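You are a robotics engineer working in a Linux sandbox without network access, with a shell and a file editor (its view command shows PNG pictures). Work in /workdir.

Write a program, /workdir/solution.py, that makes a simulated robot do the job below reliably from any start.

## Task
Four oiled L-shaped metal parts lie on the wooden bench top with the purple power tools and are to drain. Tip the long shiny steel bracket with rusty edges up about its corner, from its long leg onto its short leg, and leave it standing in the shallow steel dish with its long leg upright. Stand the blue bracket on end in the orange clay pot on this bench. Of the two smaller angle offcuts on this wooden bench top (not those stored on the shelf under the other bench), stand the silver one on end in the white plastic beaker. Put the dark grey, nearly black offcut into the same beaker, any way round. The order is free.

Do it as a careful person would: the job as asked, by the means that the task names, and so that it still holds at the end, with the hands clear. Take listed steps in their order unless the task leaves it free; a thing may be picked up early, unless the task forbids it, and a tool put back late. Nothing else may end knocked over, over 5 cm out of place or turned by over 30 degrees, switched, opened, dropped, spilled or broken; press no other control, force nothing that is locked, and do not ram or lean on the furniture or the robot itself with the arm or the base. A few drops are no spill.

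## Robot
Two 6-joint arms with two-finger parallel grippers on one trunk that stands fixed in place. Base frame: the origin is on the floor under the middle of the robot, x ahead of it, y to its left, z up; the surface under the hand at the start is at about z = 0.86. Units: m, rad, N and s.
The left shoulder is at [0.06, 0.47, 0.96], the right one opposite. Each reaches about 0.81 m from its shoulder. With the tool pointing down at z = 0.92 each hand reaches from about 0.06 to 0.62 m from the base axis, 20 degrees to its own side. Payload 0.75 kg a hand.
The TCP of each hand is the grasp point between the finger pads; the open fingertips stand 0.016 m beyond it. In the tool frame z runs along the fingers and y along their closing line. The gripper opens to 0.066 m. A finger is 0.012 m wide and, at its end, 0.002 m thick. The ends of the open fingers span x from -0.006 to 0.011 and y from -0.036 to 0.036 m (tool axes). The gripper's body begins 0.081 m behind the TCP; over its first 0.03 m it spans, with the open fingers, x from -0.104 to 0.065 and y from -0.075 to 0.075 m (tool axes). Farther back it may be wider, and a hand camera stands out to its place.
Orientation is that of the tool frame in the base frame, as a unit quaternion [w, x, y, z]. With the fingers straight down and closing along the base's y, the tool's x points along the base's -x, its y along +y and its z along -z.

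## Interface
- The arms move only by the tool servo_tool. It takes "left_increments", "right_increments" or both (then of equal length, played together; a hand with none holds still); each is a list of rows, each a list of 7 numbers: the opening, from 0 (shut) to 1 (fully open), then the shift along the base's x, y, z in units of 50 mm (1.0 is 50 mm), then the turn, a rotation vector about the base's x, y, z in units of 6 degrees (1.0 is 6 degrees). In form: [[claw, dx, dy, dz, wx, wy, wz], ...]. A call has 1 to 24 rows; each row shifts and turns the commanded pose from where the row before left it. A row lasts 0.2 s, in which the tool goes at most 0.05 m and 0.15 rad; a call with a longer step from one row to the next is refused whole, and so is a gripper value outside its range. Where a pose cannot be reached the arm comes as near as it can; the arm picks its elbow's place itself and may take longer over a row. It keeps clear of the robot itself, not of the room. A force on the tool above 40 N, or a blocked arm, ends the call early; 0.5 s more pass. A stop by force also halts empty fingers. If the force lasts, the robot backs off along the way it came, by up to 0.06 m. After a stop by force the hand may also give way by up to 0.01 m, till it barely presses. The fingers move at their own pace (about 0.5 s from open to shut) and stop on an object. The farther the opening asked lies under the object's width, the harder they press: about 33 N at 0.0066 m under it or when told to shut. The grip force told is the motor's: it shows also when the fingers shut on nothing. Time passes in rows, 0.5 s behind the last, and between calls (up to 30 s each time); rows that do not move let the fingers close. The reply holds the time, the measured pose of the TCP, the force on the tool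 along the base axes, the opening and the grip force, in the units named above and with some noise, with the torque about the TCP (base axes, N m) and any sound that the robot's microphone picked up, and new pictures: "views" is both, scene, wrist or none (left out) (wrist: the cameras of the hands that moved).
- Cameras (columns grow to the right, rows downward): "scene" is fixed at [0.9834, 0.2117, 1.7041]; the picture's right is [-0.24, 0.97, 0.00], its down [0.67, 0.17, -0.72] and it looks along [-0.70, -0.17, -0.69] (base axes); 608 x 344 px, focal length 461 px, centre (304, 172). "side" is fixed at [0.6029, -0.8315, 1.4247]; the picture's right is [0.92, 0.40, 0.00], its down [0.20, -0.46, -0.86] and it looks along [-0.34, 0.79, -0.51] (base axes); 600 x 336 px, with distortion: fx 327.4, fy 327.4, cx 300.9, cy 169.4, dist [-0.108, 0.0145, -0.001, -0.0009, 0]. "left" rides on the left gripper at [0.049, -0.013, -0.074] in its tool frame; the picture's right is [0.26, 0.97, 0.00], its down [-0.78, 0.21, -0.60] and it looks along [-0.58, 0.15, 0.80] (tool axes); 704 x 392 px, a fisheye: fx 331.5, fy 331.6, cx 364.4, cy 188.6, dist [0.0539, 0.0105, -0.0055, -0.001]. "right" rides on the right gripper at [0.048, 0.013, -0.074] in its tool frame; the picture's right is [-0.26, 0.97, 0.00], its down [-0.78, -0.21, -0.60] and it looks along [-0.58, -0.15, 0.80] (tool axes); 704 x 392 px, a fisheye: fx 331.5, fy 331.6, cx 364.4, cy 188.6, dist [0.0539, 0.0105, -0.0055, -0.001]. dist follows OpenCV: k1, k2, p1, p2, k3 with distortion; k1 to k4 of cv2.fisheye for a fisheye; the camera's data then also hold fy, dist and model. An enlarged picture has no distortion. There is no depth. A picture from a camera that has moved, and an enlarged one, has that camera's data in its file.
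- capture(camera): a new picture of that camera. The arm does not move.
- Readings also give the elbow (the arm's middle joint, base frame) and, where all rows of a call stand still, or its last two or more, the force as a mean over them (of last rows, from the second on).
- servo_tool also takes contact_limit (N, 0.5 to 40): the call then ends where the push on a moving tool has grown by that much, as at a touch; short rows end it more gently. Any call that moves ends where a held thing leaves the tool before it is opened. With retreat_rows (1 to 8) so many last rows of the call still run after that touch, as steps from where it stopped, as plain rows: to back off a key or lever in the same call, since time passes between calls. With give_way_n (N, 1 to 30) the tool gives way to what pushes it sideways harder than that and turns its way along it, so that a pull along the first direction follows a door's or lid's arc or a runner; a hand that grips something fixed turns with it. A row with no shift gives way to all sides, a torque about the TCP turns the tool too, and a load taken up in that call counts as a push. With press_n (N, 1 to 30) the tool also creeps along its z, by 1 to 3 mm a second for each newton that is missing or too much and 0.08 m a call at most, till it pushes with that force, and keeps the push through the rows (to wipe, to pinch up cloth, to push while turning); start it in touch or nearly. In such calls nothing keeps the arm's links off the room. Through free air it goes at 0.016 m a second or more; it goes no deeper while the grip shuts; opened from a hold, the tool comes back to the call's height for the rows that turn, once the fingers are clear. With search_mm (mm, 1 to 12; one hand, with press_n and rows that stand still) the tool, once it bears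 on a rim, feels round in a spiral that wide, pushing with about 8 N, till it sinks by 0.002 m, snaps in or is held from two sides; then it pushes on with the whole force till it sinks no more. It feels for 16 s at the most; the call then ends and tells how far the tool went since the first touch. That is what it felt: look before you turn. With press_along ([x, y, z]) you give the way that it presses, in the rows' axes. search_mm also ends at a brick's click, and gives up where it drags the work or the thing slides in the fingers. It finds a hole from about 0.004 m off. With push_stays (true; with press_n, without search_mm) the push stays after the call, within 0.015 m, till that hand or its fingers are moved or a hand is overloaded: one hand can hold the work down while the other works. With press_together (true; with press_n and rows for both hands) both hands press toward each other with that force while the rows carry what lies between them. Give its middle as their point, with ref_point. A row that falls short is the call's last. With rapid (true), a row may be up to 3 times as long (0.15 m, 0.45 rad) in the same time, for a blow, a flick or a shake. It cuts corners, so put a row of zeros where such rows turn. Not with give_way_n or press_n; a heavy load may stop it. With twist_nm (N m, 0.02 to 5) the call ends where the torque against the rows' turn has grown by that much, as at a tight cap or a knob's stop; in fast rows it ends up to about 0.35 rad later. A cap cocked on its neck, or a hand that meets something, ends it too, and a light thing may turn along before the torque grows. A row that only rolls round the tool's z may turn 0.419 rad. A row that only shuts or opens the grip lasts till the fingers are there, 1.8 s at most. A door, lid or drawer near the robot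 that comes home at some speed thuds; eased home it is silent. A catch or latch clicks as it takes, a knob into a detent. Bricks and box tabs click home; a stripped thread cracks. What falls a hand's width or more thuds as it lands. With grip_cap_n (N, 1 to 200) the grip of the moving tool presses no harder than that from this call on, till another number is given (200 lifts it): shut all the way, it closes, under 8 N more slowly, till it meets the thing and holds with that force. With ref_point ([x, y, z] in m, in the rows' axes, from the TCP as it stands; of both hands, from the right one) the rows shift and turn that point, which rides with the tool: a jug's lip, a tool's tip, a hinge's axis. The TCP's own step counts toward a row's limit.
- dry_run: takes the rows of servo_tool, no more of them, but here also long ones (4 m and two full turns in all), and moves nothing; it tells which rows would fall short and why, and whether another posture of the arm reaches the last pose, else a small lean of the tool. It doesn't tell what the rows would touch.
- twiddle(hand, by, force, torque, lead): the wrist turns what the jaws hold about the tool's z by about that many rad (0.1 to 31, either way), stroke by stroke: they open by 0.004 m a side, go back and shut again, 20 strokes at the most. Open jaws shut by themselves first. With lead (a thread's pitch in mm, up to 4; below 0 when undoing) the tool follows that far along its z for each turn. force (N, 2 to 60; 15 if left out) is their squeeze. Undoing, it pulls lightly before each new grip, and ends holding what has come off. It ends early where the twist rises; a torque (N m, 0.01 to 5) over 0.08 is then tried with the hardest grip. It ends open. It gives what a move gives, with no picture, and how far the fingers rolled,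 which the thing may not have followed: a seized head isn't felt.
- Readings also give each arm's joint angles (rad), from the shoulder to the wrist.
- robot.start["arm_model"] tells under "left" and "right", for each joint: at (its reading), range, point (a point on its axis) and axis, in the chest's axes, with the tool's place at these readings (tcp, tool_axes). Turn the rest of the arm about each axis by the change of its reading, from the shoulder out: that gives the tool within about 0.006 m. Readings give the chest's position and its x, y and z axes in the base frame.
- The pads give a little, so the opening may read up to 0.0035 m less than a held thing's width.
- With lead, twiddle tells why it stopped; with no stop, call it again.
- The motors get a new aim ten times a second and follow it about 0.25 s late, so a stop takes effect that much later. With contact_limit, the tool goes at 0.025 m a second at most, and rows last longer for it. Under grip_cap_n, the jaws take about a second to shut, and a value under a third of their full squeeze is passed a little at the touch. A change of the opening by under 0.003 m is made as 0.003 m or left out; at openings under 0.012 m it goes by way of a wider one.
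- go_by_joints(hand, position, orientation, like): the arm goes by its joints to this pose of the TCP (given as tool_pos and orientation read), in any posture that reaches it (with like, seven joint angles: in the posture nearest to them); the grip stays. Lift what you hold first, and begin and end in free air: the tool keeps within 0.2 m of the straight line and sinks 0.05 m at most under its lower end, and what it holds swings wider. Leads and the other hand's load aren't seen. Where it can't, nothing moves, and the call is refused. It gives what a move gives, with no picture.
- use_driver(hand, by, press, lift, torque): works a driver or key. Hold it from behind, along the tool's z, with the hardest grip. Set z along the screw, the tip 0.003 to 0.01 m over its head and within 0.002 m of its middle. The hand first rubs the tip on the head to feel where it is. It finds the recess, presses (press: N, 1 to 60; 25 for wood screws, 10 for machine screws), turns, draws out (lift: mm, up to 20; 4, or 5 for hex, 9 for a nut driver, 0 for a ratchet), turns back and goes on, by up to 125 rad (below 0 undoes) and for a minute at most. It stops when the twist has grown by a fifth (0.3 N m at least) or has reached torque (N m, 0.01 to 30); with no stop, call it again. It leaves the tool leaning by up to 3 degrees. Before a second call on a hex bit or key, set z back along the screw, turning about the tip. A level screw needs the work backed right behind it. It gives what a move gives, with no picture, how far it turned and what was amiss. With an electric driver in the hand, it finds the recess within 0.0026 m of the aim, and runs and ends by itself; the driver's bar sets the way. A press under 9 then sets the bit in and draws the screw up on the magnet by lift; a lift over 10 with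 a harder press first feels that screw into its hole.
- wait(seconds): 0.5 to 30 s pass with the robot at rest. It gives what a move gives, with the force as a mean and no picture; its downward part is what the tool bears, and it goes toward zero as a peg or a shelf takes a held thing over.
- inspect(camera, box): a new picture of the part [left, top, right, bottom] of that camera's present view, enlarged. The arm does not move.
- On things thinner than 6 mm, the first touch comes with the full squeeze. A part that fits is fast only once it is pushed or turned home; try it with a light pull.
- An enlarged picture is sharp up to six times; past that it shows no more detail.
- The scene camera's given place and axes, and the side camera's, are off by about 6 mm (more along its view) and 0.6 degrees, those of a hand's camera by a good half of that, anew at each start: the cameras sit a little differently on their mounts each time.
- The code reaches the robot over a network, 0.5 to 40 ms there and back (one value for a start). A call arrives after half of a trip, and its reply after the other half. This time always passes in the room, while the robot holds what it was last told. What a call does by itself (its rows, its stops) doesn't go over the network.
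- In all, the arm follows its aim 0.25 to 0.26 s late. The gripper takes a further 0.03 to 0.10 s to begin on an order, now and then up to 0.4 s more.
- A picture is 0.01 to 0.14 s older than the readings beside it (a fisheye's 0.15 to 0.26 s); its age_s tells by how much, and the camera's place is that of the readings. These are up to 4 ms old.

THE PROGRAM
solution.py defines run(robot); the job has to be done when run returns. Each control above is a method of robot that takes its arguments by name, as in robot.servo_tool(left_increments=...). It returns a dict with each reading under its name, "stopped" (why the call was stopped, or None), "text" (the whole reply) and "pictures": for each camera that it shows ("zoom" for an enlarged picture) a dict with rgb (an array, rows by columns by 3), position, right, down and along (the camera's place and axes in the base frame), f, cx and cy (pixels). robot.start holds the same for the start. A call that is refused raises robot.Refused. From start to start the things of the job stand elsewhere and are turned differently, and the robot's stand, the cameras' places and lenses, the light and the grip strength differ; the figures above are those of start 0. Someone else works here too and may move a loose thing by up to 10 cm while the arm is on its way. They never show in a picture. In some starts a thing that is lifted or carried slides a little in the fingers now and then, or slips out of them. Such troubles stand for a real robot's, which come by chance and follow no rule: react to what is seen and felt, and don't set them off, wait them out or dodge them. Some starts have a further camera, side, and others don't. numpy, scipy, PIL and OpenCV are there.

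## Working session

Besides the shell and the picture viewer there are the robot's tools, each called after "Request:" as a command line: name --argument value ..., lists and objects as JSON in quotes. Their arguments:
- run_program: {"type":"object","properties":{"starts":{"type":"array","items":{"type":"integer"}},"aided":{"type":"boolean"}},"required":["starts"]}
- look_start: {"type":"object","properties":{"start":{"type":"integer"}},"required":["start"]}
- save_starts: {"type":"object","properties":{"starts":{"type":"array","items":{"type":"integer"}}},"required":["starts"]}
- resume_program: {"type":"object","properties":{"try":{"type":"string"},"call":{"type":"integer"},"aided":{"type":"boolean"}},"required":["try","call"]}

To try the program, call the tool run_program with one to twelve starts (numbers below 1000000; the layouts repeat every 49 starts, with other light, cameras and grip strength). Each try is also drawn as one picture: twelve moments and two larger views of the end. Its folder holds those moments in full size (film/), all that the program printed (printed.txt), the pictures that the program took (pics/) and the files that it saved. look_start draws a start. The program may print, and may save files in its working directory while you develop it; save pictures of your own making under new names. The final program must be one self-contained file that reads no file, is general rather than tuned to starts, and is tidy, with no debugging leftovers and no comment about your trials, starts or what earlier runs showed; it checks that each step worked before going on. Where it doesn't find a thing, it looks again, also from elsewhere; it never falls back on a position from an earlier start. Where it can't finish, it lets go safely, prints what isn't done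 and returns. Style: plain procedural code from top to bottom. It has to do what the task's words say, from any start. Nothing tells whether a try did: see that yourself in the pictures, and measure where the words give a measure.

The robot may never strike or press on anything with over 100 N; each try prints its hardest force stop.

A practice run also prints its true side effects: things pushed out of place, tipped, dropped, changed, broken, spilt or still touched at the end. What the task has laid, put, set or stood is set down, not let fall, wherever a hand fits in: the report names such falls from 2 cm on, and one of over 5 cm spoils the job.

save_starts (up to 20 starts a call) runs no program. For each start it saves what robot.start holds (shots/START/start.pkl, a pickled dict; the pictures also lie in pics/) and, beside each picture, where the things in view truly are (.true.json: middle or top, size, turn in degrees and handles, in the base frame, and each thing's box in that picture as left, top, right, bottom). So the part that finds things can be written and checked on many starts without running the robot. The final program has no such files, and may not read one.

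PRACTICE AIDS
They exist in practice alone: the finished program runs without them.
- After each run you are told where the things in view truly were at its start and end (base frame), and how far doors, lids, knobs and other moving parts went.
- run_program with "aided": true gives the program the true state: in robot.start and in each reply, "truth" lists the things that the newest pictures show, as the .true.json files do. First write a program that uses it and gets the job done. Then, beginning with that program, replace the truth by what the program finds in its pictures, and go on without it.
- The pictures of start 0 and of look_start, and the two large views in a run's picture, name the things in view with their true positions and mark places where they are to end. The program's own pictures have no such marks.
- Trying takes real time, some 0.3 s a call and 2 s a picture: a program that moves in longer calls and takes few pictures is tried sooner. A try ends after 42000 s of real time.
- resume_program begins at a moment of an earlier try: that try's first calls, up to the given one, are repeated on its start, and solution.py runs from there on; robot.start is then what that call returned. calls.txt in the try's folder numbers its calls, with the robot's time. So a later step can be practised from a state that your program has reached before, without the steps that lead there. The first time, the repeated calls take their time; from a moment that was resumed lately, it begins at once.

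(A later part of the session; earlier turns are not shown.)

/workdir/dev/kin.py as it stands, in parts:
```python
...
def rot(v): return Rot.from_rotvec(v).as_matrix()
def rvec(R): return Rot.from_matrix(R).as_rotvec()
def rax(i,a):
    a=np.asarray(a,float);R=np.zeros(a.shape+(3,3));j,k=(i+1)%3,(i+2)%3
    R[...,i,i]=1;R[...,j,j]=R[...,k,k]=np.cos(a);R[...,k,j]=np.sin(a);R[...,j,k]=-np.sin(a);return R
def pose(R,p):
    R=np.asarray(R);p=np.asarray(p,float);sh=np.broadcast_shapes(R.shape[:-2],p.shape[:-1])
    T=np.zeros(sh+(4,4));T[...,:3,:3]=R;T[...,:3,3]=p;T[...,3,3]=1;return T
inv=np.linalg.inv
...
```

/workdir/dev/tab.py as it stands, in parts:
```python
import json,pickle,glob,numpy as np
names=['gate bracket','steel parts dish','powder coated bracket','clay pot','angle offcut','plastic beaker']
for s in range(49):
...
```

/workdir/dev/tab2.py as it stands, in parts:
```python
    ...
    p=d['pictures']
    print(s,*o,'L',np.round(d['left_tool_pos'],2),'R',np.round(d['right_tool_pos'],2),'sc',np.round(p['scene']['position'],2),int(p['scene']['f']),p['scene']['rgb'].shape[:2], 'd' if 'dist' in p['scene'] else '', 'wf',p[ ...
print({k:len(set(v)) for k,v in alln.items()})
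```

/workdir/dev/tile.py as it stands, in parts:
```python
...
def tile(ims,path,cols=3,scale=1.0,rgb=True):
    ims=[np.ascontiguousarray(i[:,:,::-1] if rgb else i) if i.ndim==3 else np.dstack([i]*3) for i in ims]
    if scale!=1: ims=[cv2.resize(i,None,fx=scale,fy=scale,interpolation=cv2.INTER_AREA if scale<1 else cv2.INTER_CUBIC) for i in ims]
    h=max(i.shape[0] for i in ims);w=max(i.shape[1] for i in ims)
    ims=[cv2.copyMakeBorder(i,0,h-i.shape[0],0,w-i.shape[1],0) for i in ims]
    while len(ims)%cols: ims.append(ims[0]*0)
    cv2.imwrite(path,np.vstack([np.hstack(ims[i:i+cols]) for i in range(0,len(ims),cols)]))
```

View /workdir/dev/m1.png

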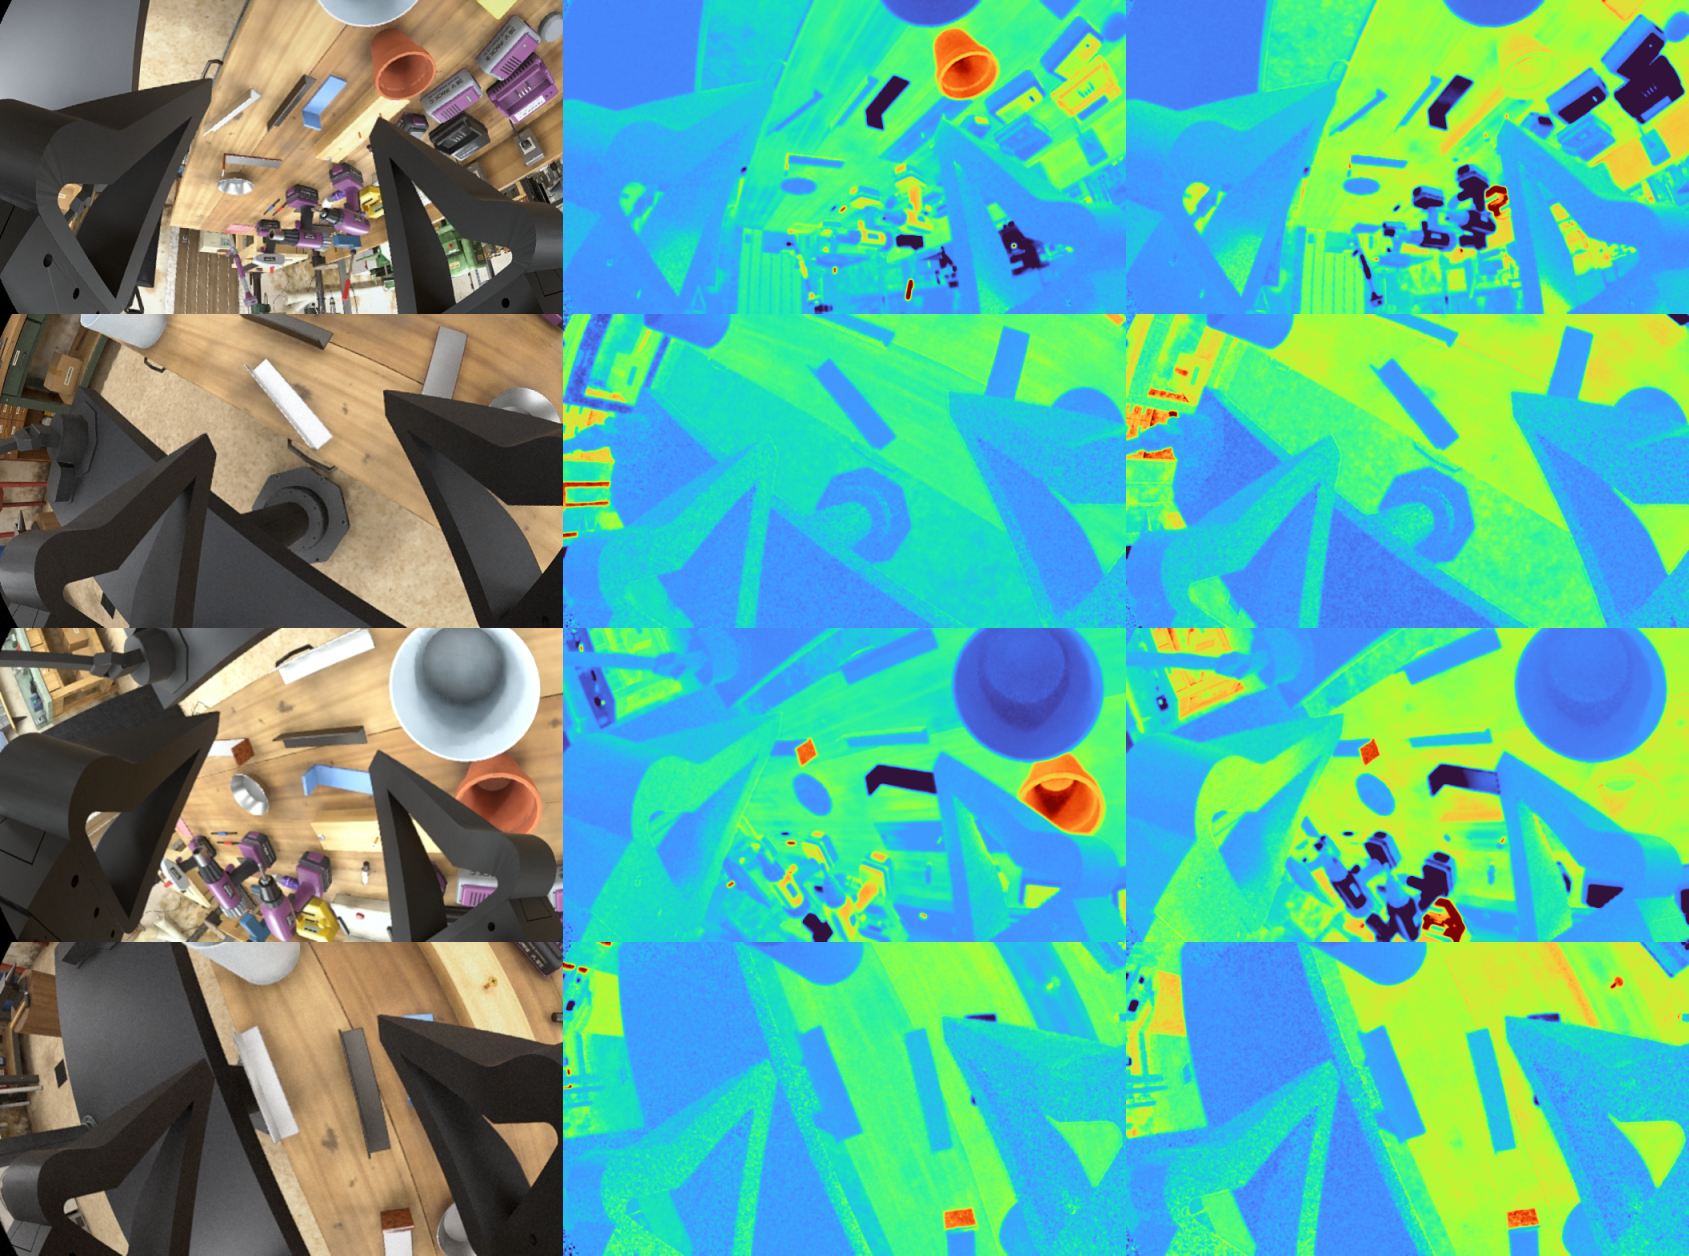

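```bash
cd /workdir; cat > dev/vis0.py <<'E'
import sys;sys.path.insert(0,'/workdir/dev')
from kin import *
import cv2
Z0=0.86
SHAPES={'steel':dict(L=(0.16,0.05,0.04,0.005),col='grey'),'blue':dict(L=(0.11,0.045,0.04,0.005),col='blue'),
 'silver':dict(L=(0.03,0.03,0.16,0.003),col='grey'),'dark':dict(L=(0.03,0.03,0.16,0.003),col='dark'),
 'dish':dict(cup=[(0.035,0),(0.054,0.031)],col='grey'),'pot':dict(cup=[(0.033,0),(0.046,0.07),(0.05,0.071),(0.051,0.093)],col='clay'),'beaker':dict(cup=[(0.048,0),(0.057,0.14)],col='grey')}
def ramp(x,a,b): return np.clip((x-a)/(b-a),0,1)
def mkview(p):
    v=dict(p);v['T']=pose(np.array([p['right'],p['down'],p['along']]).T,p['position'])
    U,_,V=np.linalg.svd(v['T'][:3,:3]);v['T'][:3,:3]=U@V
    f=cv2.GaussianBlur(p['rgb'].astype(np.float32),(0,0),0.7);a=np.log(f+8)
    u,w,l=a[...,0]-a[...,1],a[...,1]-a[...,2],a.mean(-1)
    wood=(u>0.12)&(u<0.45)&(w>0.28)&(w<0.7)&(l>4.2)
    l=l-(np.median(l[wood]) if wood.sum()>500 else 5)
    c={}
    c['grey']=ramp(u+w,0.42,0.2)*ramp(u,-0.25,-0.13)*ramp(w,-0.2,-0.1)*ramp(l,-0.8,-0.45)
    c['dark']=ramp(l,-0.15,-0.45)*ramp(u+w,0.65,0.4)*ramp(u,-0.25,-0.13)*ramp(w,-0.2,-0.1)
    c['blue']=ramp(u,-0.06,-0.18)
    c['clay']=c['rust']=ramp(u,0.35,0.55)*ramp(w,0,0.15)
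    v['cls']=c;v['f32']=f
    return v
def project(v,X):
    x,y,z=X[...,0],X[...,1],X[...,2];r=np.hypot(x,y)+1e-12
    if v.get('model')=='fisheye':
        t=np.arctan2(r,z);k=v['dist'];s=t*(1+t**2*(k[0]+t**2*(k[1]+t**2*(k[2]+t**2*k[3]))))/r;s=np.where(t<1.35,s,1e5)
    else: s=1/np.maximum(z,1e-4)
    return np.stack([v['cx']-0.5+v['f']*x*s,v['cy']-0.5+v.get('fy',v['f'])*y*s],-1)
def app(T,X): return X@T[:3,:3].T+T[:3,3]
def boxes(L):
    A,B,w,t=L;return [(np.array([0,-w/2,0]),np.array([A,w/2,t])),(np.array([0,-w/2,0]),np.array([t,w/2,B]))]
def hits(sh,eye,P):
    d=eye-P;n=np.linalg.norm(d,axis=1);out=np.zeros(len(P),bool)
    if 'L' in sh:
        for lo,hi in boxes(sh['L']):
            a=(lo+2e-4-P)/(d+1e-12);b=(hi-2e-4-P)/(d+1e-12)
            t0=np.minimum(a,b).max(1);t1=np.maximum(a,b).min(1);out|=(t0<t1)&(t1>0)&(t0<1)
    else:
        (r0,z0),(r1,z1)=sh['cup'][0],sh['cup'][-1];k=(r1-r0)/(z1-z0);r=r0-0.001+k*(P[:,2]-z0)
        a=d[:,0]**2+d[:,1]**2-(k*d[:,2])**2;b=P[:,0]*d[:,0]+P[:,1]*d[:,1]-r*k*d[:,2];c=P[:,0]**2+P[:,1]**2-r*r
        q=b*b-a*c
        for s in(-1,1):
            t=(-b+s*np.sqrt(np.maximum(q,0)))/a;z=P[:,2]+t*d[:,2];out|=(q>0)&(t*n>0.004)&(t<1)&(z>z0)&(z<z1)
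    return out
def edges(name,sh,eye,step=0.004):
    P=[];D=[];I=[];C=[]
    def add(p,d,i,c): P.append(p);D.append(np.broadcast_to(d,p.shape));I.append(np.broadcast_to(i,p.shape));C.extend([c]*len(p))
    if 'L' in sh:
        A,B,w,t=sh['L'];V=np.array([[0,0,0],[A,0,0],[A,0,t],[t,0,t],[t,0,B],[0,0,B]]);Y=np.array([0,1.,0])
        E=np.roll(V,-1,0)-V;ln=np.linalg.norm(E,axis=1);E/=ln[:,None];N=np.cross(Y,E)
        col=[sh['col']]*7
        if name=='steel': col=['rust','rust','grey','grey','rust','rust','rust']
        def seg(a,b,faces):
            n=max(2,int(np.linalg.norm(b-a)/step));p=a+((np.arange(n)+.5)/n)[:,None]*(b-a)
            fr=[(eye-a)@f[0]/np.linalg.norm(eye-a)>0 for f in faces]
            if fr[0] and fr[1] and faces[0][2]==faces[1][2]: return
            fs=sorted([f for f,k in zip(faces,fr) if k],key=lambda f:f[2])
            if fs: add(p,(b-a)/np.linalg.norm(b-a),fs[0][1],fs[0][2])
        for i in range(6):
            seg(V[i]-Y*w/2,V[i]+Y*w/2,[(N[i],E[i],col[i]),(N[i-1],-E[i-1],col[(i-1)%6])])
            for s in(-1,1): seg(V[i]+s*Y*w/2,V[(i+1)%6]+s*Y*w/2,[(N[i],-s*Y,col[i]),(s*Y,-N[i],col[6])])
    else:
        pr=sh['cup'];az=np.arctan2(eye[1],eye[0]);h=np.hypot(*eye[:2])
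        def ring(r,z,a): 
            e=np.stack([np.cos(a),np.sin(a),0*a],1);return r*e+[0,0,z],np.cross([0,0,1],e),e
        p,d,e=ring(*pr[-1],np.arange(0,6.28,step/pr[-1][0]));add(p,d,-e,sh['col'])
        for j,((r0,z0),(r1,z1)) in enumerate(zip(pr,pr[1:])):
            c=(r0+(r1-r0)/(z1-z0)*(eye[2]-z0))/h
            if abs(c)>=1 or name=='dish' or z1-z0<0.005: continue
            b=np.arccos(c)
            if j==0: p,d,e=ring(r0,z0,az+np.arange(-b,b,step/r0));add(p,d,-e+[0,0,1],sh['col'])
            for s in(-1,1):
                z=np.arange(z0+step,z1-step/2,step);e=np.array([np.cos(az+s*b),np.sin(az+s*b),0]);k=(r1-r0)/(z1-z0)
                add((r0+k*(z-z0))[:,None]*e+z[:,None]*[0,0,1],k*e+[0,0,1],-e,sh['col'])
    if not P: return np.zeros((0,3)),np.zeros((0,3)),np.zeros((0,3)),np.array([])
    P,D,I=map(np.vstack,(P,D,I));ok=~hits(sh,eye,P) if 'L' in sh else np.ones(len(P),bool)
    return P[ok],D[ok],I[ok],np.array(C)[ok]
def samp(im,uv): return cv2.remap(im,uv.astype(np.float32),None,cv2.INTER_LINEAR,borderMode=cv2.BORDER_CONSTANT)
def samples(v,Tc,things,name):
    T=things[name];sh=SHAPES[name];eye=app(inv(T),Tc[:3,3]);P,D,I,C=edges(name,sh,eye)
    M=inv(Tc)@T;uv=project(v,app(M,P));t=project(v,app(M,P+D*1e-4))-uv;t/=np.linalg.norm(t,axis=1)[:,None]+1e-12
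    n=np.stack([t[:,1],-t[:,0]],1);n*=-np.sign(((project(v,app(M,P+I*1e-4))-uv)*n).sum(1))[:,None]
    H,W=v['rgb'].shape[:2];ok=(uv>4).all(1)&(uv[:,0]<W-5)&(uv[:,1]<H-5)
    for o in things:
        if o!=name: K=inv(things[o]);ok&=~hits(SHAPES[o],app(K,Tc[:3,3]),app(K@T,P))
    if 'mask' in v and ok.any(): ok&=samp(v['mask'],uv[None])[0]<0.5
    return P[ok],uv[ok],n[ok],C[ok]
def measure(v,uv,n,C,R):
    s=np.arange(-R-3,R+3.1,0.5);t=n[:,::-1]*[1,-1];g=uv[:,None]+n[:,None]*s[None,:,None]
    f=sum(samp(v['f32'],g+k*t[:,None]) for k in(-1.5,0,1.5))/3
    G=np.linalg.norm((f[:,2:]-f[:,:-2]),axis=2);G=np.pad(G,((0,0),(1,1)))
    Pc=np.zeros(G.shape)
    for c in set(C): Pc[C==c]=samp(v['cls'][c],g[C==c])
    pin=(Pc[:,2:-10]+Pc[:,3:-9]+Pc[:,1:-11])/3;pout=(Pc[:,10:-2]+Pc[:,9:-3]+Pc[:,11:-1])/3
    g0,gl,gr=G[:,6:-6],G[:,5:-7],G[:,7:-5]
    S=g0/(g0+12)*(0.15+pin)*(1-0.6*pout)*(g0>=gl)*(g0>gr)*np.exp(-0.5*(s[6:-6]/R)**2)
    j=S.argmax(1);i=np.arange(len(j));a,b,c=gl[i,j],g0[i,j],gr[i,j]
    return s[6:-6][j]+0.25*(a-c)/np.minimum(a-2*b+c,-1e-6),S[i,j]
def tw(x): return pose(rot(x[3:]),x[:3])
def truth_things(tr):
    th={};off=[t for t in tr if t['name']=='angle offcut']
    off.sort(key=lambda t:t['centre'][0]-0.2*abs(t['centre'][1]))
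    nm={'gate bracket':'steel','powder coated bracket':'blue','steel parts dish':'dish','clay pot':'pot','plastic beaker':'beaker'}
    k=0
    for t in tr:
        if t['name']=='angle offcut': n=['silver','dark'][k];k+=1
        elif t['name'] in nm: n=nm[t['name']]
        else: continue
        c=np.array([*t['centre'][:2],Z0]);sh=SHAPES[n];y=np.radians(t['yaw'])
        if 'cup' in sh: th[n]=pose(np.eye(3),c)
        else:
            R=rax(2,y+(np.pi if n in('steel','blue') else np.pi/2));th[n]=pose(R,c-R[:,0]*sh['L'][0]/2)
    return th
def coarse(v,Tc,things,R=45):
    best=None
    H,W=v['rgb'].shape[:2]
    S=[samples(v,Tc,things,n) for n in things];uv=np.vstack([s[1] for s in S]);nn=np.vstack([s[2] for s in S]);C=np.concatenate([s[3] for s in S])
    X=np.vstack([app(inv(Tc)@things[n],s[0]) for n,s in zip(things,S)])
    if len(X)<20: return Tc
    g=np.radians(np.arange(-7,7.1,0.5));G=np.array([[a,b,c] for a in g for b in g for c in np.radians([-6,-4,-2,0,2,4,6])])
    U=project(v,np.einsum('kji,nj->kni',rot(G),X[::2]));nn=nn[::2];C=C[::2];sc=np.zeros(len(G))
    for c in set(C):
        b=cv2.GaussianBlur(v['cls'][c],(0,0),2);m=C==c;sc+=(samp(b,U[:,m]-3*nn[m])-samp(b,U[:,m]+3*nn[m])).sum(1)
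    return Tc@pose(rot(G[sc.argmax()]),[0,0,0])
def fitcam(v,Tc,things,Rs=(8,6,4,3,2,2,2)):
    for R in Rs:
        J=[];r=[];w=[]
        for nme in things:
            P,uv,n,C=samples(v,Tc,things,nme)
            if len(P)<3: continue
            d,s=measure(v,uv,n,C,R);X=app(inv(Tc)@things[nme],P)
            J.append(np.stack([((project(v,app(tw(-1e-5*e),X))-uv)*n).sum(1)/1e-5 for e in np.eye(6)],1));r.append(d);w.append(s*(s>0.15))
        if not J: return Tc,0,9,None
        J,r,w=np.vstack(J),np.concatenate(r),np.concatenate(w);x=np.zeros(6)
        for k in range(5):
            W=w/(1+((r-J@x)/(R/4))**2)**2;Hs=(J.T*W)@J+np.diag([1e3]*3+[100]*3);x=np.linalg.solve(Hs,(J.T*W)@r)
        Tc=Tc@tw(x)
    e=np.abs(r-J@x);return Tc,((e<1)&(w>0)).mean(),np.median(e),inv(Hs)
def draw(v,Tc,things,k=1):
    im=cv2.resize(v['rgb'],None,fx=k,fy=k,interpolation=cv2.INTER_CUBIC)
    for n in things:
        P,uv,nn,C=samples(v,Tc,things,n)
        for p in uv: cv2.circle(im,tuple(np.round(((p+.5)*k-.5)*16).astype(int)),12,(0,255,0),-1,cv2.LINE_AA,4)
    return im
E
cat > dev/t1.py <<'E'
from vis0 import *;from tile import *;import pickle
ims=[]
for st in [3,7]:
    L=pickle.load(open(f'/workdir/runs/006_start{st}/log.pkl','rb'));th=truth_things(L[0][1]['truth'])
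    for l in L:
        if l[0]!='scene': continue
        v=mkview(l[1]['pictures']['zoom']);Tc,q,e,_=fitcam(v,coarse(v,v['T'],th),th);print(q,e);ims.append(draw(v,Tc,th))
tile(ims[:7]+ims[8:13],'/workdir/dev/m1.png',3)
E
cd dev; time python3 t1.py
```

```text
0.6091549295774648 0.5439676941326574
0.6115702479338843 0.5886771077618373
0.6869806094182825 0.45876525011242697
0.8167330677290837 0.4209845590535122
0.49310344827586206 0.49556779882799307
0.7305699481865285 0.2834033434079455
0.4677871148459384 0.6603489093245494
0.7004830917874396 0.37082387295580055
0.6208053691275168 0.34025395525490476
0.6517412935323383 0.44214914371984526
0.7251908396946565 0.469270783168253
0.6889632107023411 0.39345063647963147
0.5942492012779552 0.503414849026322
0.7022058823529411 0.2446968963471815
0.6209677419354839 0.6268692675198169
real	0m3.932s
user	0m3.627s
sys	0m0.395s
```

View /workdir/dev/m1.png

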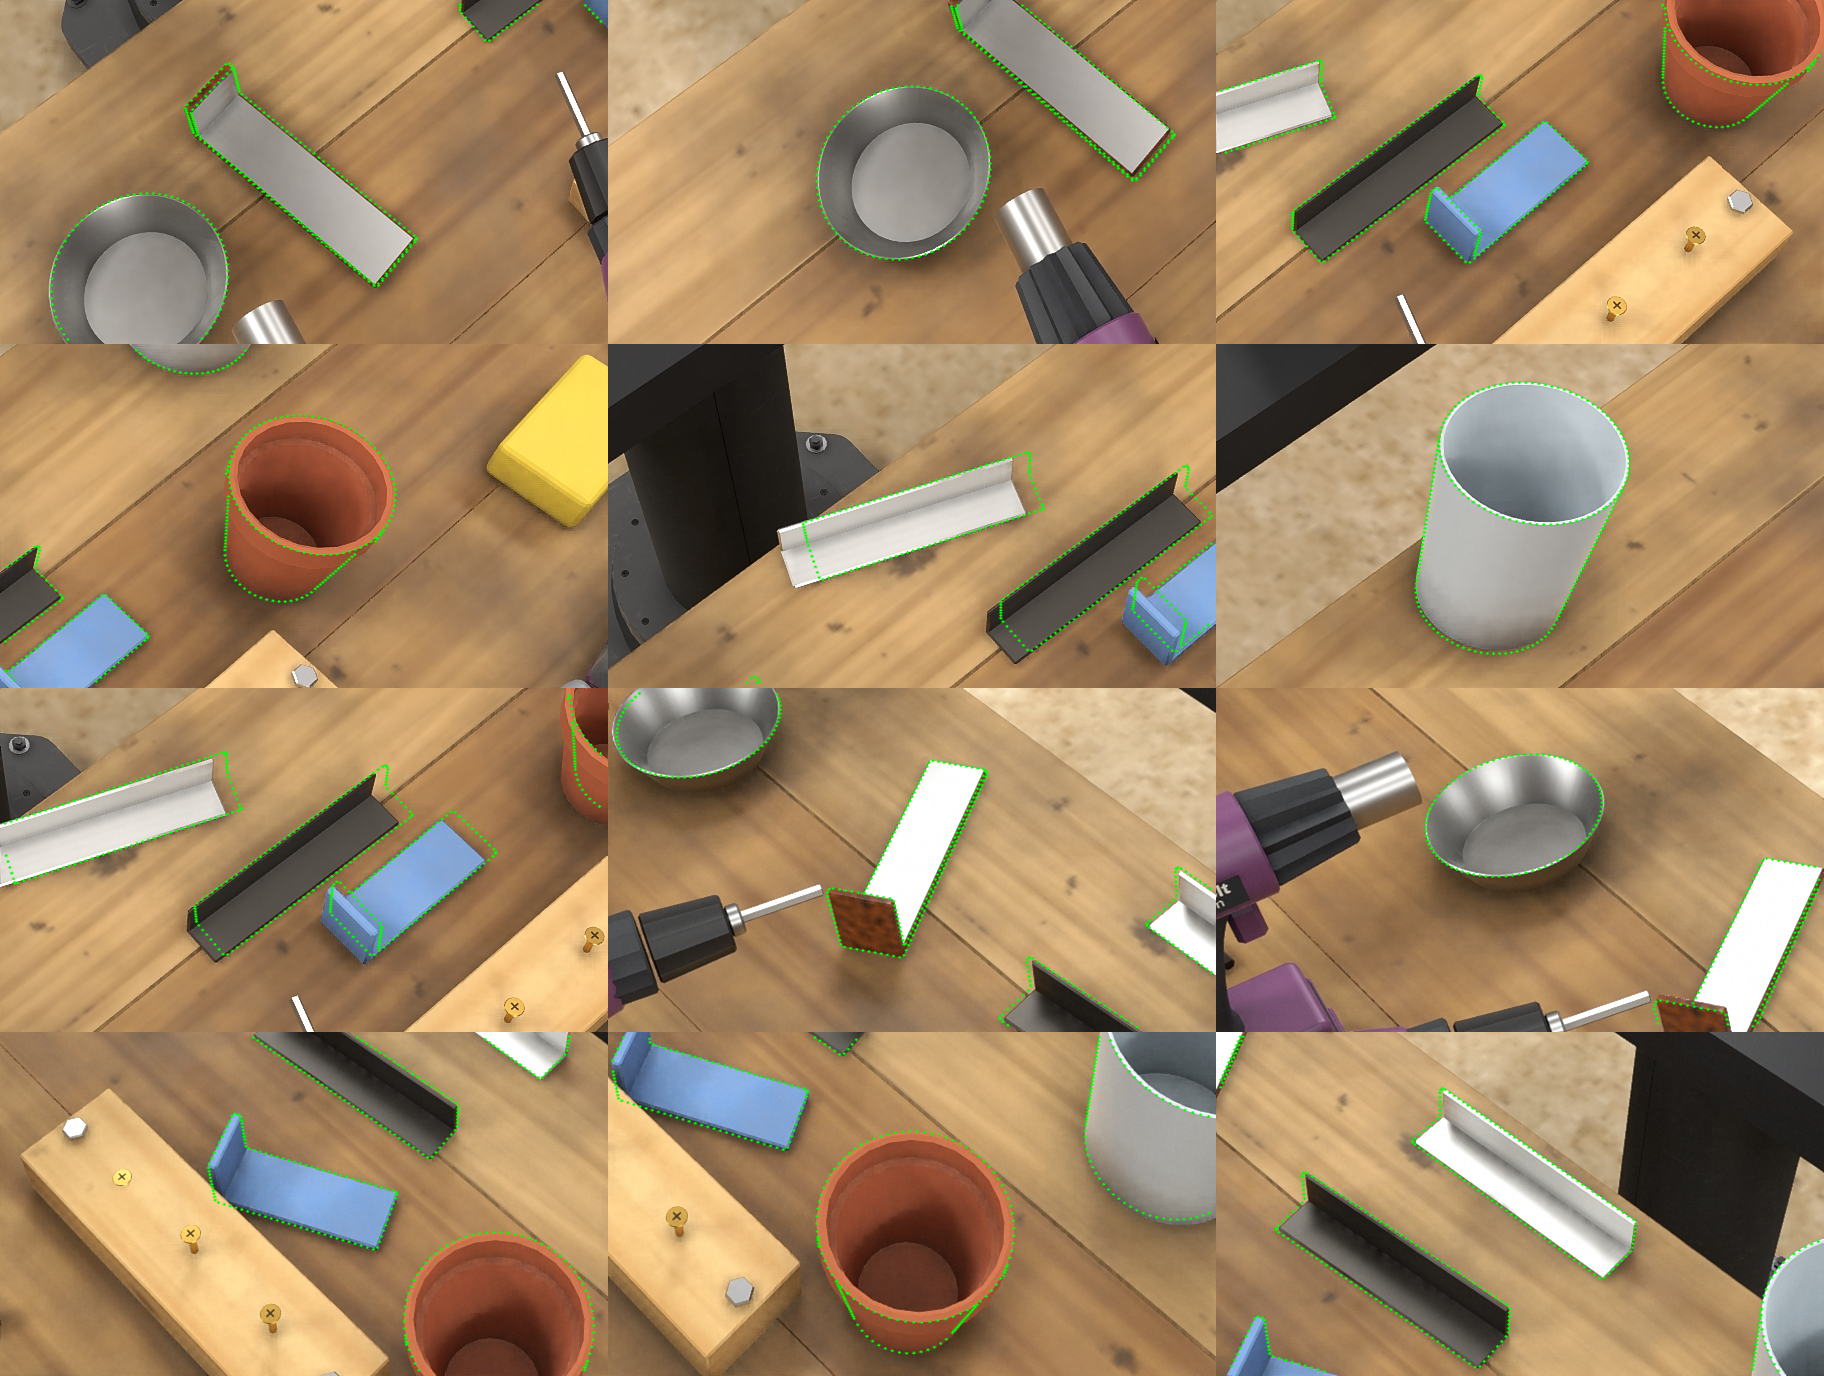

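```bash
cd /workdir/dev; cat > t2.py <<'E'
from vis0 import *;from tile import *;import pickle
out={};ims=[]
for st in [0,3,6,7]:
    L=pickle.load(open(f'/workdir/runs/006_start{st}/log.pkl','rb'));th=truth_things(L[0][1]['truth'])
    for h in SH:
        R=[l for l in L if l[0]==h]
        m=np.percentile([l[1]['pictures'][h]['rgb'].mean(2) for l in R],60,axis=0)<100
        m=cv2.dilate(cv2.morphologyEx(m.astype(np.uint8),cv2.MORPH_OPEN,np.ones((5,5))),np.ones((9,9))).astype(np.float32)
        out[st,h]=[]
        for l in R:
            v=mkview(l[1]['pictures'][h]);v['mask']=m
            Tc,q,e,C=fitcam(v,coarse(v,v['T'],th),th)
            Tr=rT(l[1],h);Tt=Tc@inv(v['T'])@Tr
            out[st,h].append(dict(q=rq(l[1],h),Tr=Tr,Tt=Tt,Tc=Tc,Tcr=v['T'],ok=q,e=e,C=C,cmd=l[2]))
            if st==3:
                E=inv(Tr)@Tt;print(h,'%.2f %.2f'%(q,e),np.round(rq(l[1],h),2),'base',np.round((Tt-Tr)[:3,3]*1e3,1),'tool',np.round(E[:3,3]*1e3,1),np.round(np.degrees(rvec(E[:3,:3])),1),'dq',np.round(np.degrees(ik(h,Tt)-ik(h,Tr)),1))
                ims.append(draw(v,Tc,th))
pickle.dump(out,open('err.pkl','wb'))
tile(ims[:3]+ims[14:17],'/workdir/dev/m1.png',3,0.9)
E
time python3 t2.py
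```

```text
left 0.65 0.42 [ 0.8   0.21  1.04  0.07  1.81 -0.37] base [ 0.1  3.  -1.3] tool [2.9 1.3 1. ] [-1.4  2.2 -1.2] dq [ 0.7  0.7 -0.9 -2.2  1.7  1.3]
left 0.69 0.40 [ 0.52 -0.26  1.44  0.16  1.6  -0.82] base [ 1.7  3.4 -6.3] tool [5.1 1.3 5.2] [-0.2  2.  -0.8] dq [ 0.4  0.4  0.5 -1.8  0.4  1. ]
left 0.66 0.29 [ 0.79  0.11  1.39 -0.2   0.76 -1.89] base [ 0.8  2.4 -1.4] tool [ 1.2 -2.6  0.3] [1.6 0.6 0.3] dq [ 0.3  0.4 -0.8 -1.7  1.8  1. ]
left 0.67 0.38 [ 0.74  0.13  1.21  0.05  1.18 -2.33] base [ 2.3  3.1 -1.9] tool [ 2.  -3.6  1.2] [ 1.9 -0.2 -0.3] dq [-0.   0.9 -1.5 -1.2  2.1  0.8]
left 0.66 0.50 [ 1.26  0.15  1.24 -0.41  1.7   0.98] base [ 7.1  9.7 -0.2] tool [-4.2 10.6  3.7] [-1.8 -0.1 -0.5] dq [-1.  -0.4  0.8 -1.   0.7 -0.3]
left 0.69 0.31 [ 0.21 -0.58  1.77  0.44  1.53 -0.64] base [  4.5   1.  -10. ] tool [4.1 4.9 9. ] [-0.2  2.  -0.5] dq [ 0.8  1.   0.6 -1.7 -0.3  0.6]
left 0.75 0.38 [ 0.97 -0.19  1.69 -0.14  0.88  0.9 ] base [ 2.2  2.  -3.1] tool [-0.3  3.6  2.3] [-2.4  0.6  0.3] dq [ 0.2  1.  -1.3 -1.4  2.6  0.7]
left 0.71 0.36 [ 0.14 -0.05  1.46  0.58  1.7  -0.07] base [ 1.   0.2 -6.6] tool [-0.2  4.   5.3] [-1.5  1.8 -0.8] dq [ 0.8  1.1 -0.7 -1.7  0.9  1. ]
left 0.78 0.31 [0.71 0.34 0.94 0.38 1.46 0.22] base [ 3.1  1.8 -4.6] tool [-0.5  4.9  3. ] [-2.   1.8 -0.9] dq [ 0.2  2.1 -3.3 -1.7  3.2  1.6]
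left 0.67 0.42 [ 0.38 -0.02  1.59  0.7   1.02  2.44] base [ 6.1 -1.4 -1.5] tool [ 2.8 -4.5  3.7] [-1.1 -3.  -0.8] dq [-0.3  3.  -4.5 -1.6  4.4  2.3]
left 0.75 0.36 [ 0.12  0.38  0.87  0.53  1.94 -2.04] base [-3.   0.8 -4.6] tool [ 0.5 -3.7  4.1] [ 1.3  0.8 -1.3] dq [ 0.5 -0.5  1.3 -1.5 -0.2  0.9]
left 0.66 0.37 [ 0.98 -0.04  1.36  0.22  1.27  0.58] base [ 4.4  0.8 -0.5] tool [-3.6  2.7  0.4] [-2.6  1.4 -0.8] dq [-0.   2.2 -3.5 -1.5  4.   1.5]
left 0.71 0.34 [0.63 0.23 0.88 0.46 1.74 1.24] base [ 2.4 -1.3 -0.4] tool [-1.8 -1.9  0.9] [-2.9 -0.6 -1.6] dq [ 0.7  3.4 -6.  -1.5  4.6  3. ]
left 0.84 0.37 [0.29 0.46 0.77 0.95 1.74 2.29] base [ 0.2  4.6 -4.1] tool [-5.8 -1.6 -1.2] [-0.8 -1.5 -1.2] dq [-0.3  1.1 -1.6 -0.5  2.1  1.3]
right 0.72 0.39 [0.69 0.45 0.6  0.14 1.9  1.33] base [-3.6  1.  -6. ] tool [ 3.1 -2.5  5.8] [-1.5  1.2  0.9] dq [-0.3 -3.6  7.6  1.5 -5.1  0.5]
right 0.61 0.56 [ 0.24  0.12  1.2   0.43  1.73 -0.34] base [ 4.3 -0.2 -3.9] tool [-2.4 -4.1  3.4] [-2.1 -1.7  1.2] dq [-1.4 -0.   1.6  2.6 -1.8 -0.4]
right 0.67 0.37 [ 0.62 -0.27  1.83  0.26  0.91  2.95] base [-2.8  2.4 -0.2] tool [-0.7 -3.6  0.3] [0.9 1.9 2.8] dq [ 0.1 -1.1  1.9  1.7 -2.6  1.6]
right 0.64 0.44 [ 0.13 -0.4   1.79  0.73  1.45  0.97] base [ 3.2 -1.8  1. ] tool [-2.9  2.  -1.5] [-2.3  1.5  1.7] dq [-2.1 -0.1  1.2  3.2 -0.4 -0.8]
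right 0.65 0.41 [ 0.52  0.23  0.82  0.03  2.1  -0.17] base [-1.1  2.8 -4.8] tool [-1.   2.7  4.8] [-1.4 -1.3  0.8] dq [-0.4 -1.5  3.3  1.8 -2.8  1.2]
right 0.64 0.43 [ 0.5   0.25  0.91  0.07  1.98 -0.31] base [ 5.7 -3.  -5.3] tool [-1.5 -6.5  4.9] [-2.6 -1.4  0.6] dq [-2.1 -0.1  1.4  3.1 -1.6 -0.5]
right 0.69 0.39 [ 1.3   0.27  0.92 -0.49  1.74  0.09] base [ 2.3 -0.2 -5.9] tool [0.8 0.6 6.2] [-2.  -0.6  1. ] dq [-1.1 -1.3  2.6  2.3 -2.5  1. ]
right 0.70 0.38 [0.56 0.28 0.98 0.2  1.8  0.48] base [ 1.3 -1.4 -1.6] tool [-1.2 -1.8  1.3] [-2.5  0.2  0.9] dq [-1.3 -0.9  2.1  2.5 -1.9 -0.1]
right 0.71 0.36 [0.38 0.04 1.5  0.46 1.05 2.7 ] base [-1.5  3.7  0.5] tool [ 1.  -3.8  1.1] [0.7 1.9 2.8] dq [ 0.1 -0.8  1.8  1.9 -2.4  1.5]
right 0.69 0.38 [0.87 0.   1.31 0.05 1.75 0.2 ] base [ 2.6  0.1 -0.7] tool [-2.1 -1.6  0.8] [-2.9 -0.   1.2] dq [-1.9 -0.1  0.4  3.  -0.8 -0.2]
right 0.69 0.29 [0.17 0.26 1.11 0.9  1.77 1.19] base [ 1.1 -0.3  4. ] tool [ 1.9  2.1 -3.1] [-1.8  1.7  1.2] dq [-0.8 -0.4  1.1  2.3 -0.9  0.6]
right 0.78 0.33 [ 0.31 -0.55  2.05  0.73  1.05  2.02] base [-6.7  7.2 -1.9] tool [ 1.8 -8.9  4. ] [-1.5  2.1  1.1] dq [ 2.7 -2.2  2.9  0.3 -4.7  2.1]
right 0.62 0.50 [ 0.47 -0.46  1.99  0.16  0.7  -1.78] base [ 0.7  3.6 -1.6] tool [-2.5 -0.3  3. ] [ 1.7 -0.5  3. ] dq [ 0.2 -0.3  1.4  1.3 -2.8  2. ]
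right 0.58 0.48 [0.96 0.31 0.73 0.07 2.09 0.72] base [ 3.5  0.9 -3.6] tool [-3.8 -0.2  3.5] [-2.3  1.   0.7] dq [-1.5 -0.6  1.9  2.7 -2.   0.3]
real	0m42.388s
user	0m40.160s
sys	0m2.987s
```

View /workdir/dev/m1.png

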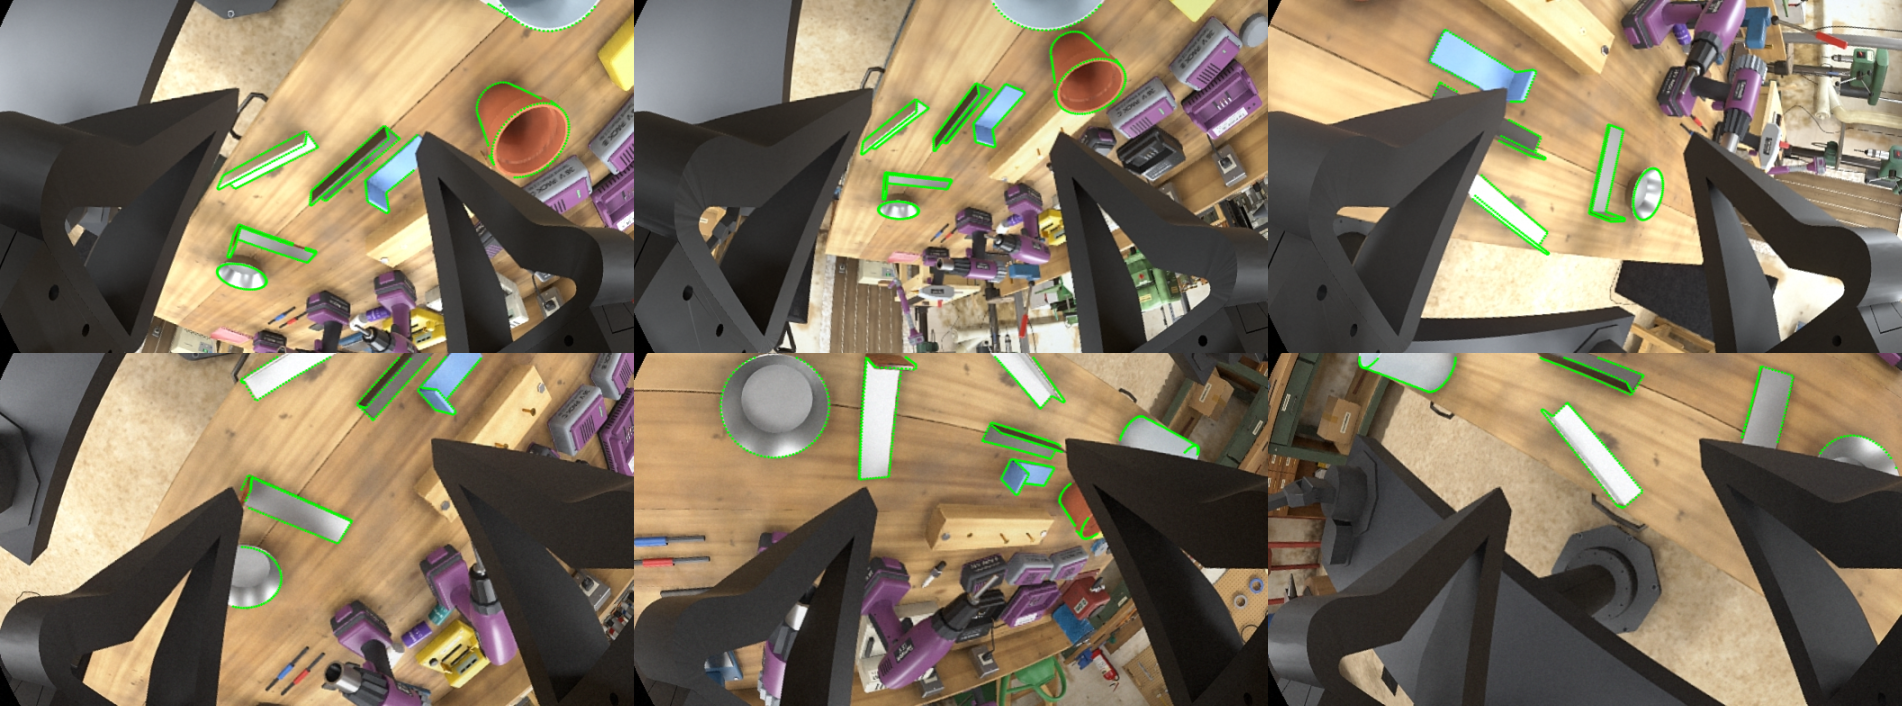

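```bash
cd /workdir/dev; cat > t3.py <<'E'
from vis0 import *;import pickle
np.set_printoptions(linewidth=200,suppress=True)
out=pickle.load(open('err.pkl','rb'))
def jac(h,q):
    T=fk(h,q);J=[]
    for e in np.eye(6):
        T2=fk(h,q+1e-6*e);J.append(np.r_[(T2-T)[:3,3],rvec(T2[:3,:3]@T[:3,:3].T)]/1e-6)
    return np.array(J).T
def fit(A,b,lam):
    w=np.ones(len(b))
    for k in range(10):
        x=np.linalg.solve((A.T*w)@A+np.eye(A.shape[1])*lam,(A.T*w)@b);r=b-A@x;s=1.5*np.median(abs(r));w=1/(1+(r/2/s)**2)
    return x,np.sqrt((r[abs(r)<4*s]**2).sum()/max(1,(abs(r)<4*s).sum()-A.shape[1]))
for (st,h),L in out.items():
    L=[l for l in L if l['ok']>0.55]
    w=np.concatenate([np.degrees(rvec(l['Tt'][:3,:3]@l['Tr'][:3,:3].T)) for l in L]);p=np.concatenate([(l['Tt']-l['Tr'])[:3,3]*1e3 for l in L])
    Js=[jac(h,l['q']) for l in L];R=np.vstack([l['Tr'][:3,:3] for l in L]);I=np.vstack([np.eye(3)]*len(L));Jw=np.vstack([J[3:] for J in Js]);Jv=np.vstack([J[:3] for J in Js])*17.45
    print(st,h,len(L),'rms',w.std().round(2),p.std().round(2))
    for n,A in [('joint',np.c_[Jw,R[:,:2]]),('base',np.c_[I,R])]:
        x,s=fit(A,w,0.01);print('   rot',n,x.round(2),s.round(2))
    for n,A in [('joint',np.c_[Jv[:,:5],R]),('base',np.c_[I,R])]:
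        x,s=fit(A,p,0.1);print('   pos',n,x.round(2),s.round(2))
E
python3 t3.py
```

```text
0 left 14 rms 1.07 4.93
   rot joint [ 0.66 -0.04 -0.04 -2.29  0.38  1.98  0.23  0.22] 0.31
   rot base [ 2.04 -1.83 -1.42  0.48  0.05 -3.43] 0.43
   pos joint [ 0.3  -0.97  1.56 -1.8  -0.77  0.74 -1.62  0.72] 2.28
   pos base [-0.75  4.4  -3.23  0.91 -1.52  0.69] 3.36
0 right 14 rms 1.26 4.41
   rot joint [-0.23 -0.3  -0.3  -0.54 -1.29  0.54 -0.02  0.13] 0.56
   rot base [ 0.94 -1.71 -0.32 -0.03 -0.01  0.69] 0.59
   pos joint [ 0.38 -0.2   0.72  0.24 -1.03 -1.39 -1.92 -0.1 ] 3.06
   pos base [-1.57  3.28 -3.74 -1.16 -2.38 -1.86] 3.21
3 left 14 rms 0.9 3.74
   rot joint [ 0.03  0.23  0.23 -1.31  1.27  0.72 -0.45  0.17] 0.3
   rot base [ 2.15  0.23 -0.59 -0.41  0.05 -1.47] 0.52
   pos joint [-0.05 -1.03  1.27 -1.24 -1.1  -0.67 -0.47  4.76] 2.49
   pos base [ 1.28  4.66  1.38 -0.84 -0.38  5.41] 2.58
3 right 14 rms 1.55 3.24
   rot joint [-0.16  0.03  0.03  2.05 -1.13  1.39 -0.22  0.27] 0.34
   rot base [ 2.48  0.87 -1.69  0.02  0.18 -0.65] 0.57
   pos joint [-0.74  0.29  0.56  2.54 -0.6  -0.29 -4.19 -0.92] 2.38
   pos base [ 1.1   2.51 -3.73  0.36 -2.77 -1.61] 2.8
6 left 14 rms 1.41 4.36
   rot joint [ 0.45 -0.34 -0.34 -2.09 -0.83 -1.51  0.35  0.31] 0.12
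   rot base [ 0.63 -2.64 -1.18  0.76  0.33 -0.12] 0.59
   pos joint [ 0.82 -1.03  1.47 -1.1  -1.39 -4.15  4.44  0.7 ] 2.18
   pos base [-2.52 -1.72 -1.91 -3.67  5.29 -0.81] 2.49
6 right 14 rms 1.56 3.52
   rot joint [-0.69  0.13  0.13  0.35  0.72 -2.99 -0.16 -0.14] 0.38
   rot base [-0.45  0.65 -0.62 -0.31 -0.14 -3.04] 0.48
   pos joint [-0.12 -0.26  0.39 -0.28  0.81 -1.43  0.58 -0.27] 3.12
   pos base [-1.04 -3.83  1.04 -1.82  1.42  1.91] 3.02
7 left 14 rms 3.85 8.44
   rot joint [-0.99 -0.31 -0.31  4.4  -1.59  3.75 -0.27  0.24] 0.31
   rot base [-5.5   2.28  3.16 -1.21 -0.1  -0.13] 0.85
   pos joint [-0.88 -2.71  2.81  2.74 -3.71  5.13  2.22 -6.53] 1.42
   pos base [-4.98  1.06  4.45  2.22  0.23 -6.42] 3.24
7 right 12 rms 2.57 4.84
   rot joint [-0.91 -0.12 -0.12  1.4  -3.66  0.34 -0.03  0.07] 0.51
   rot base [ 4.21 -1.63 -1.57  0.44  0.75 -0.17] 0.91
   pos joint [ 1.27  1.39 -1.29 -1.24  0.83  0.16  0.28 -8.16] 4.03
   pos base [-1.79  7.8  -5.95  0.56 -0.83 -9.48] 3.99
```

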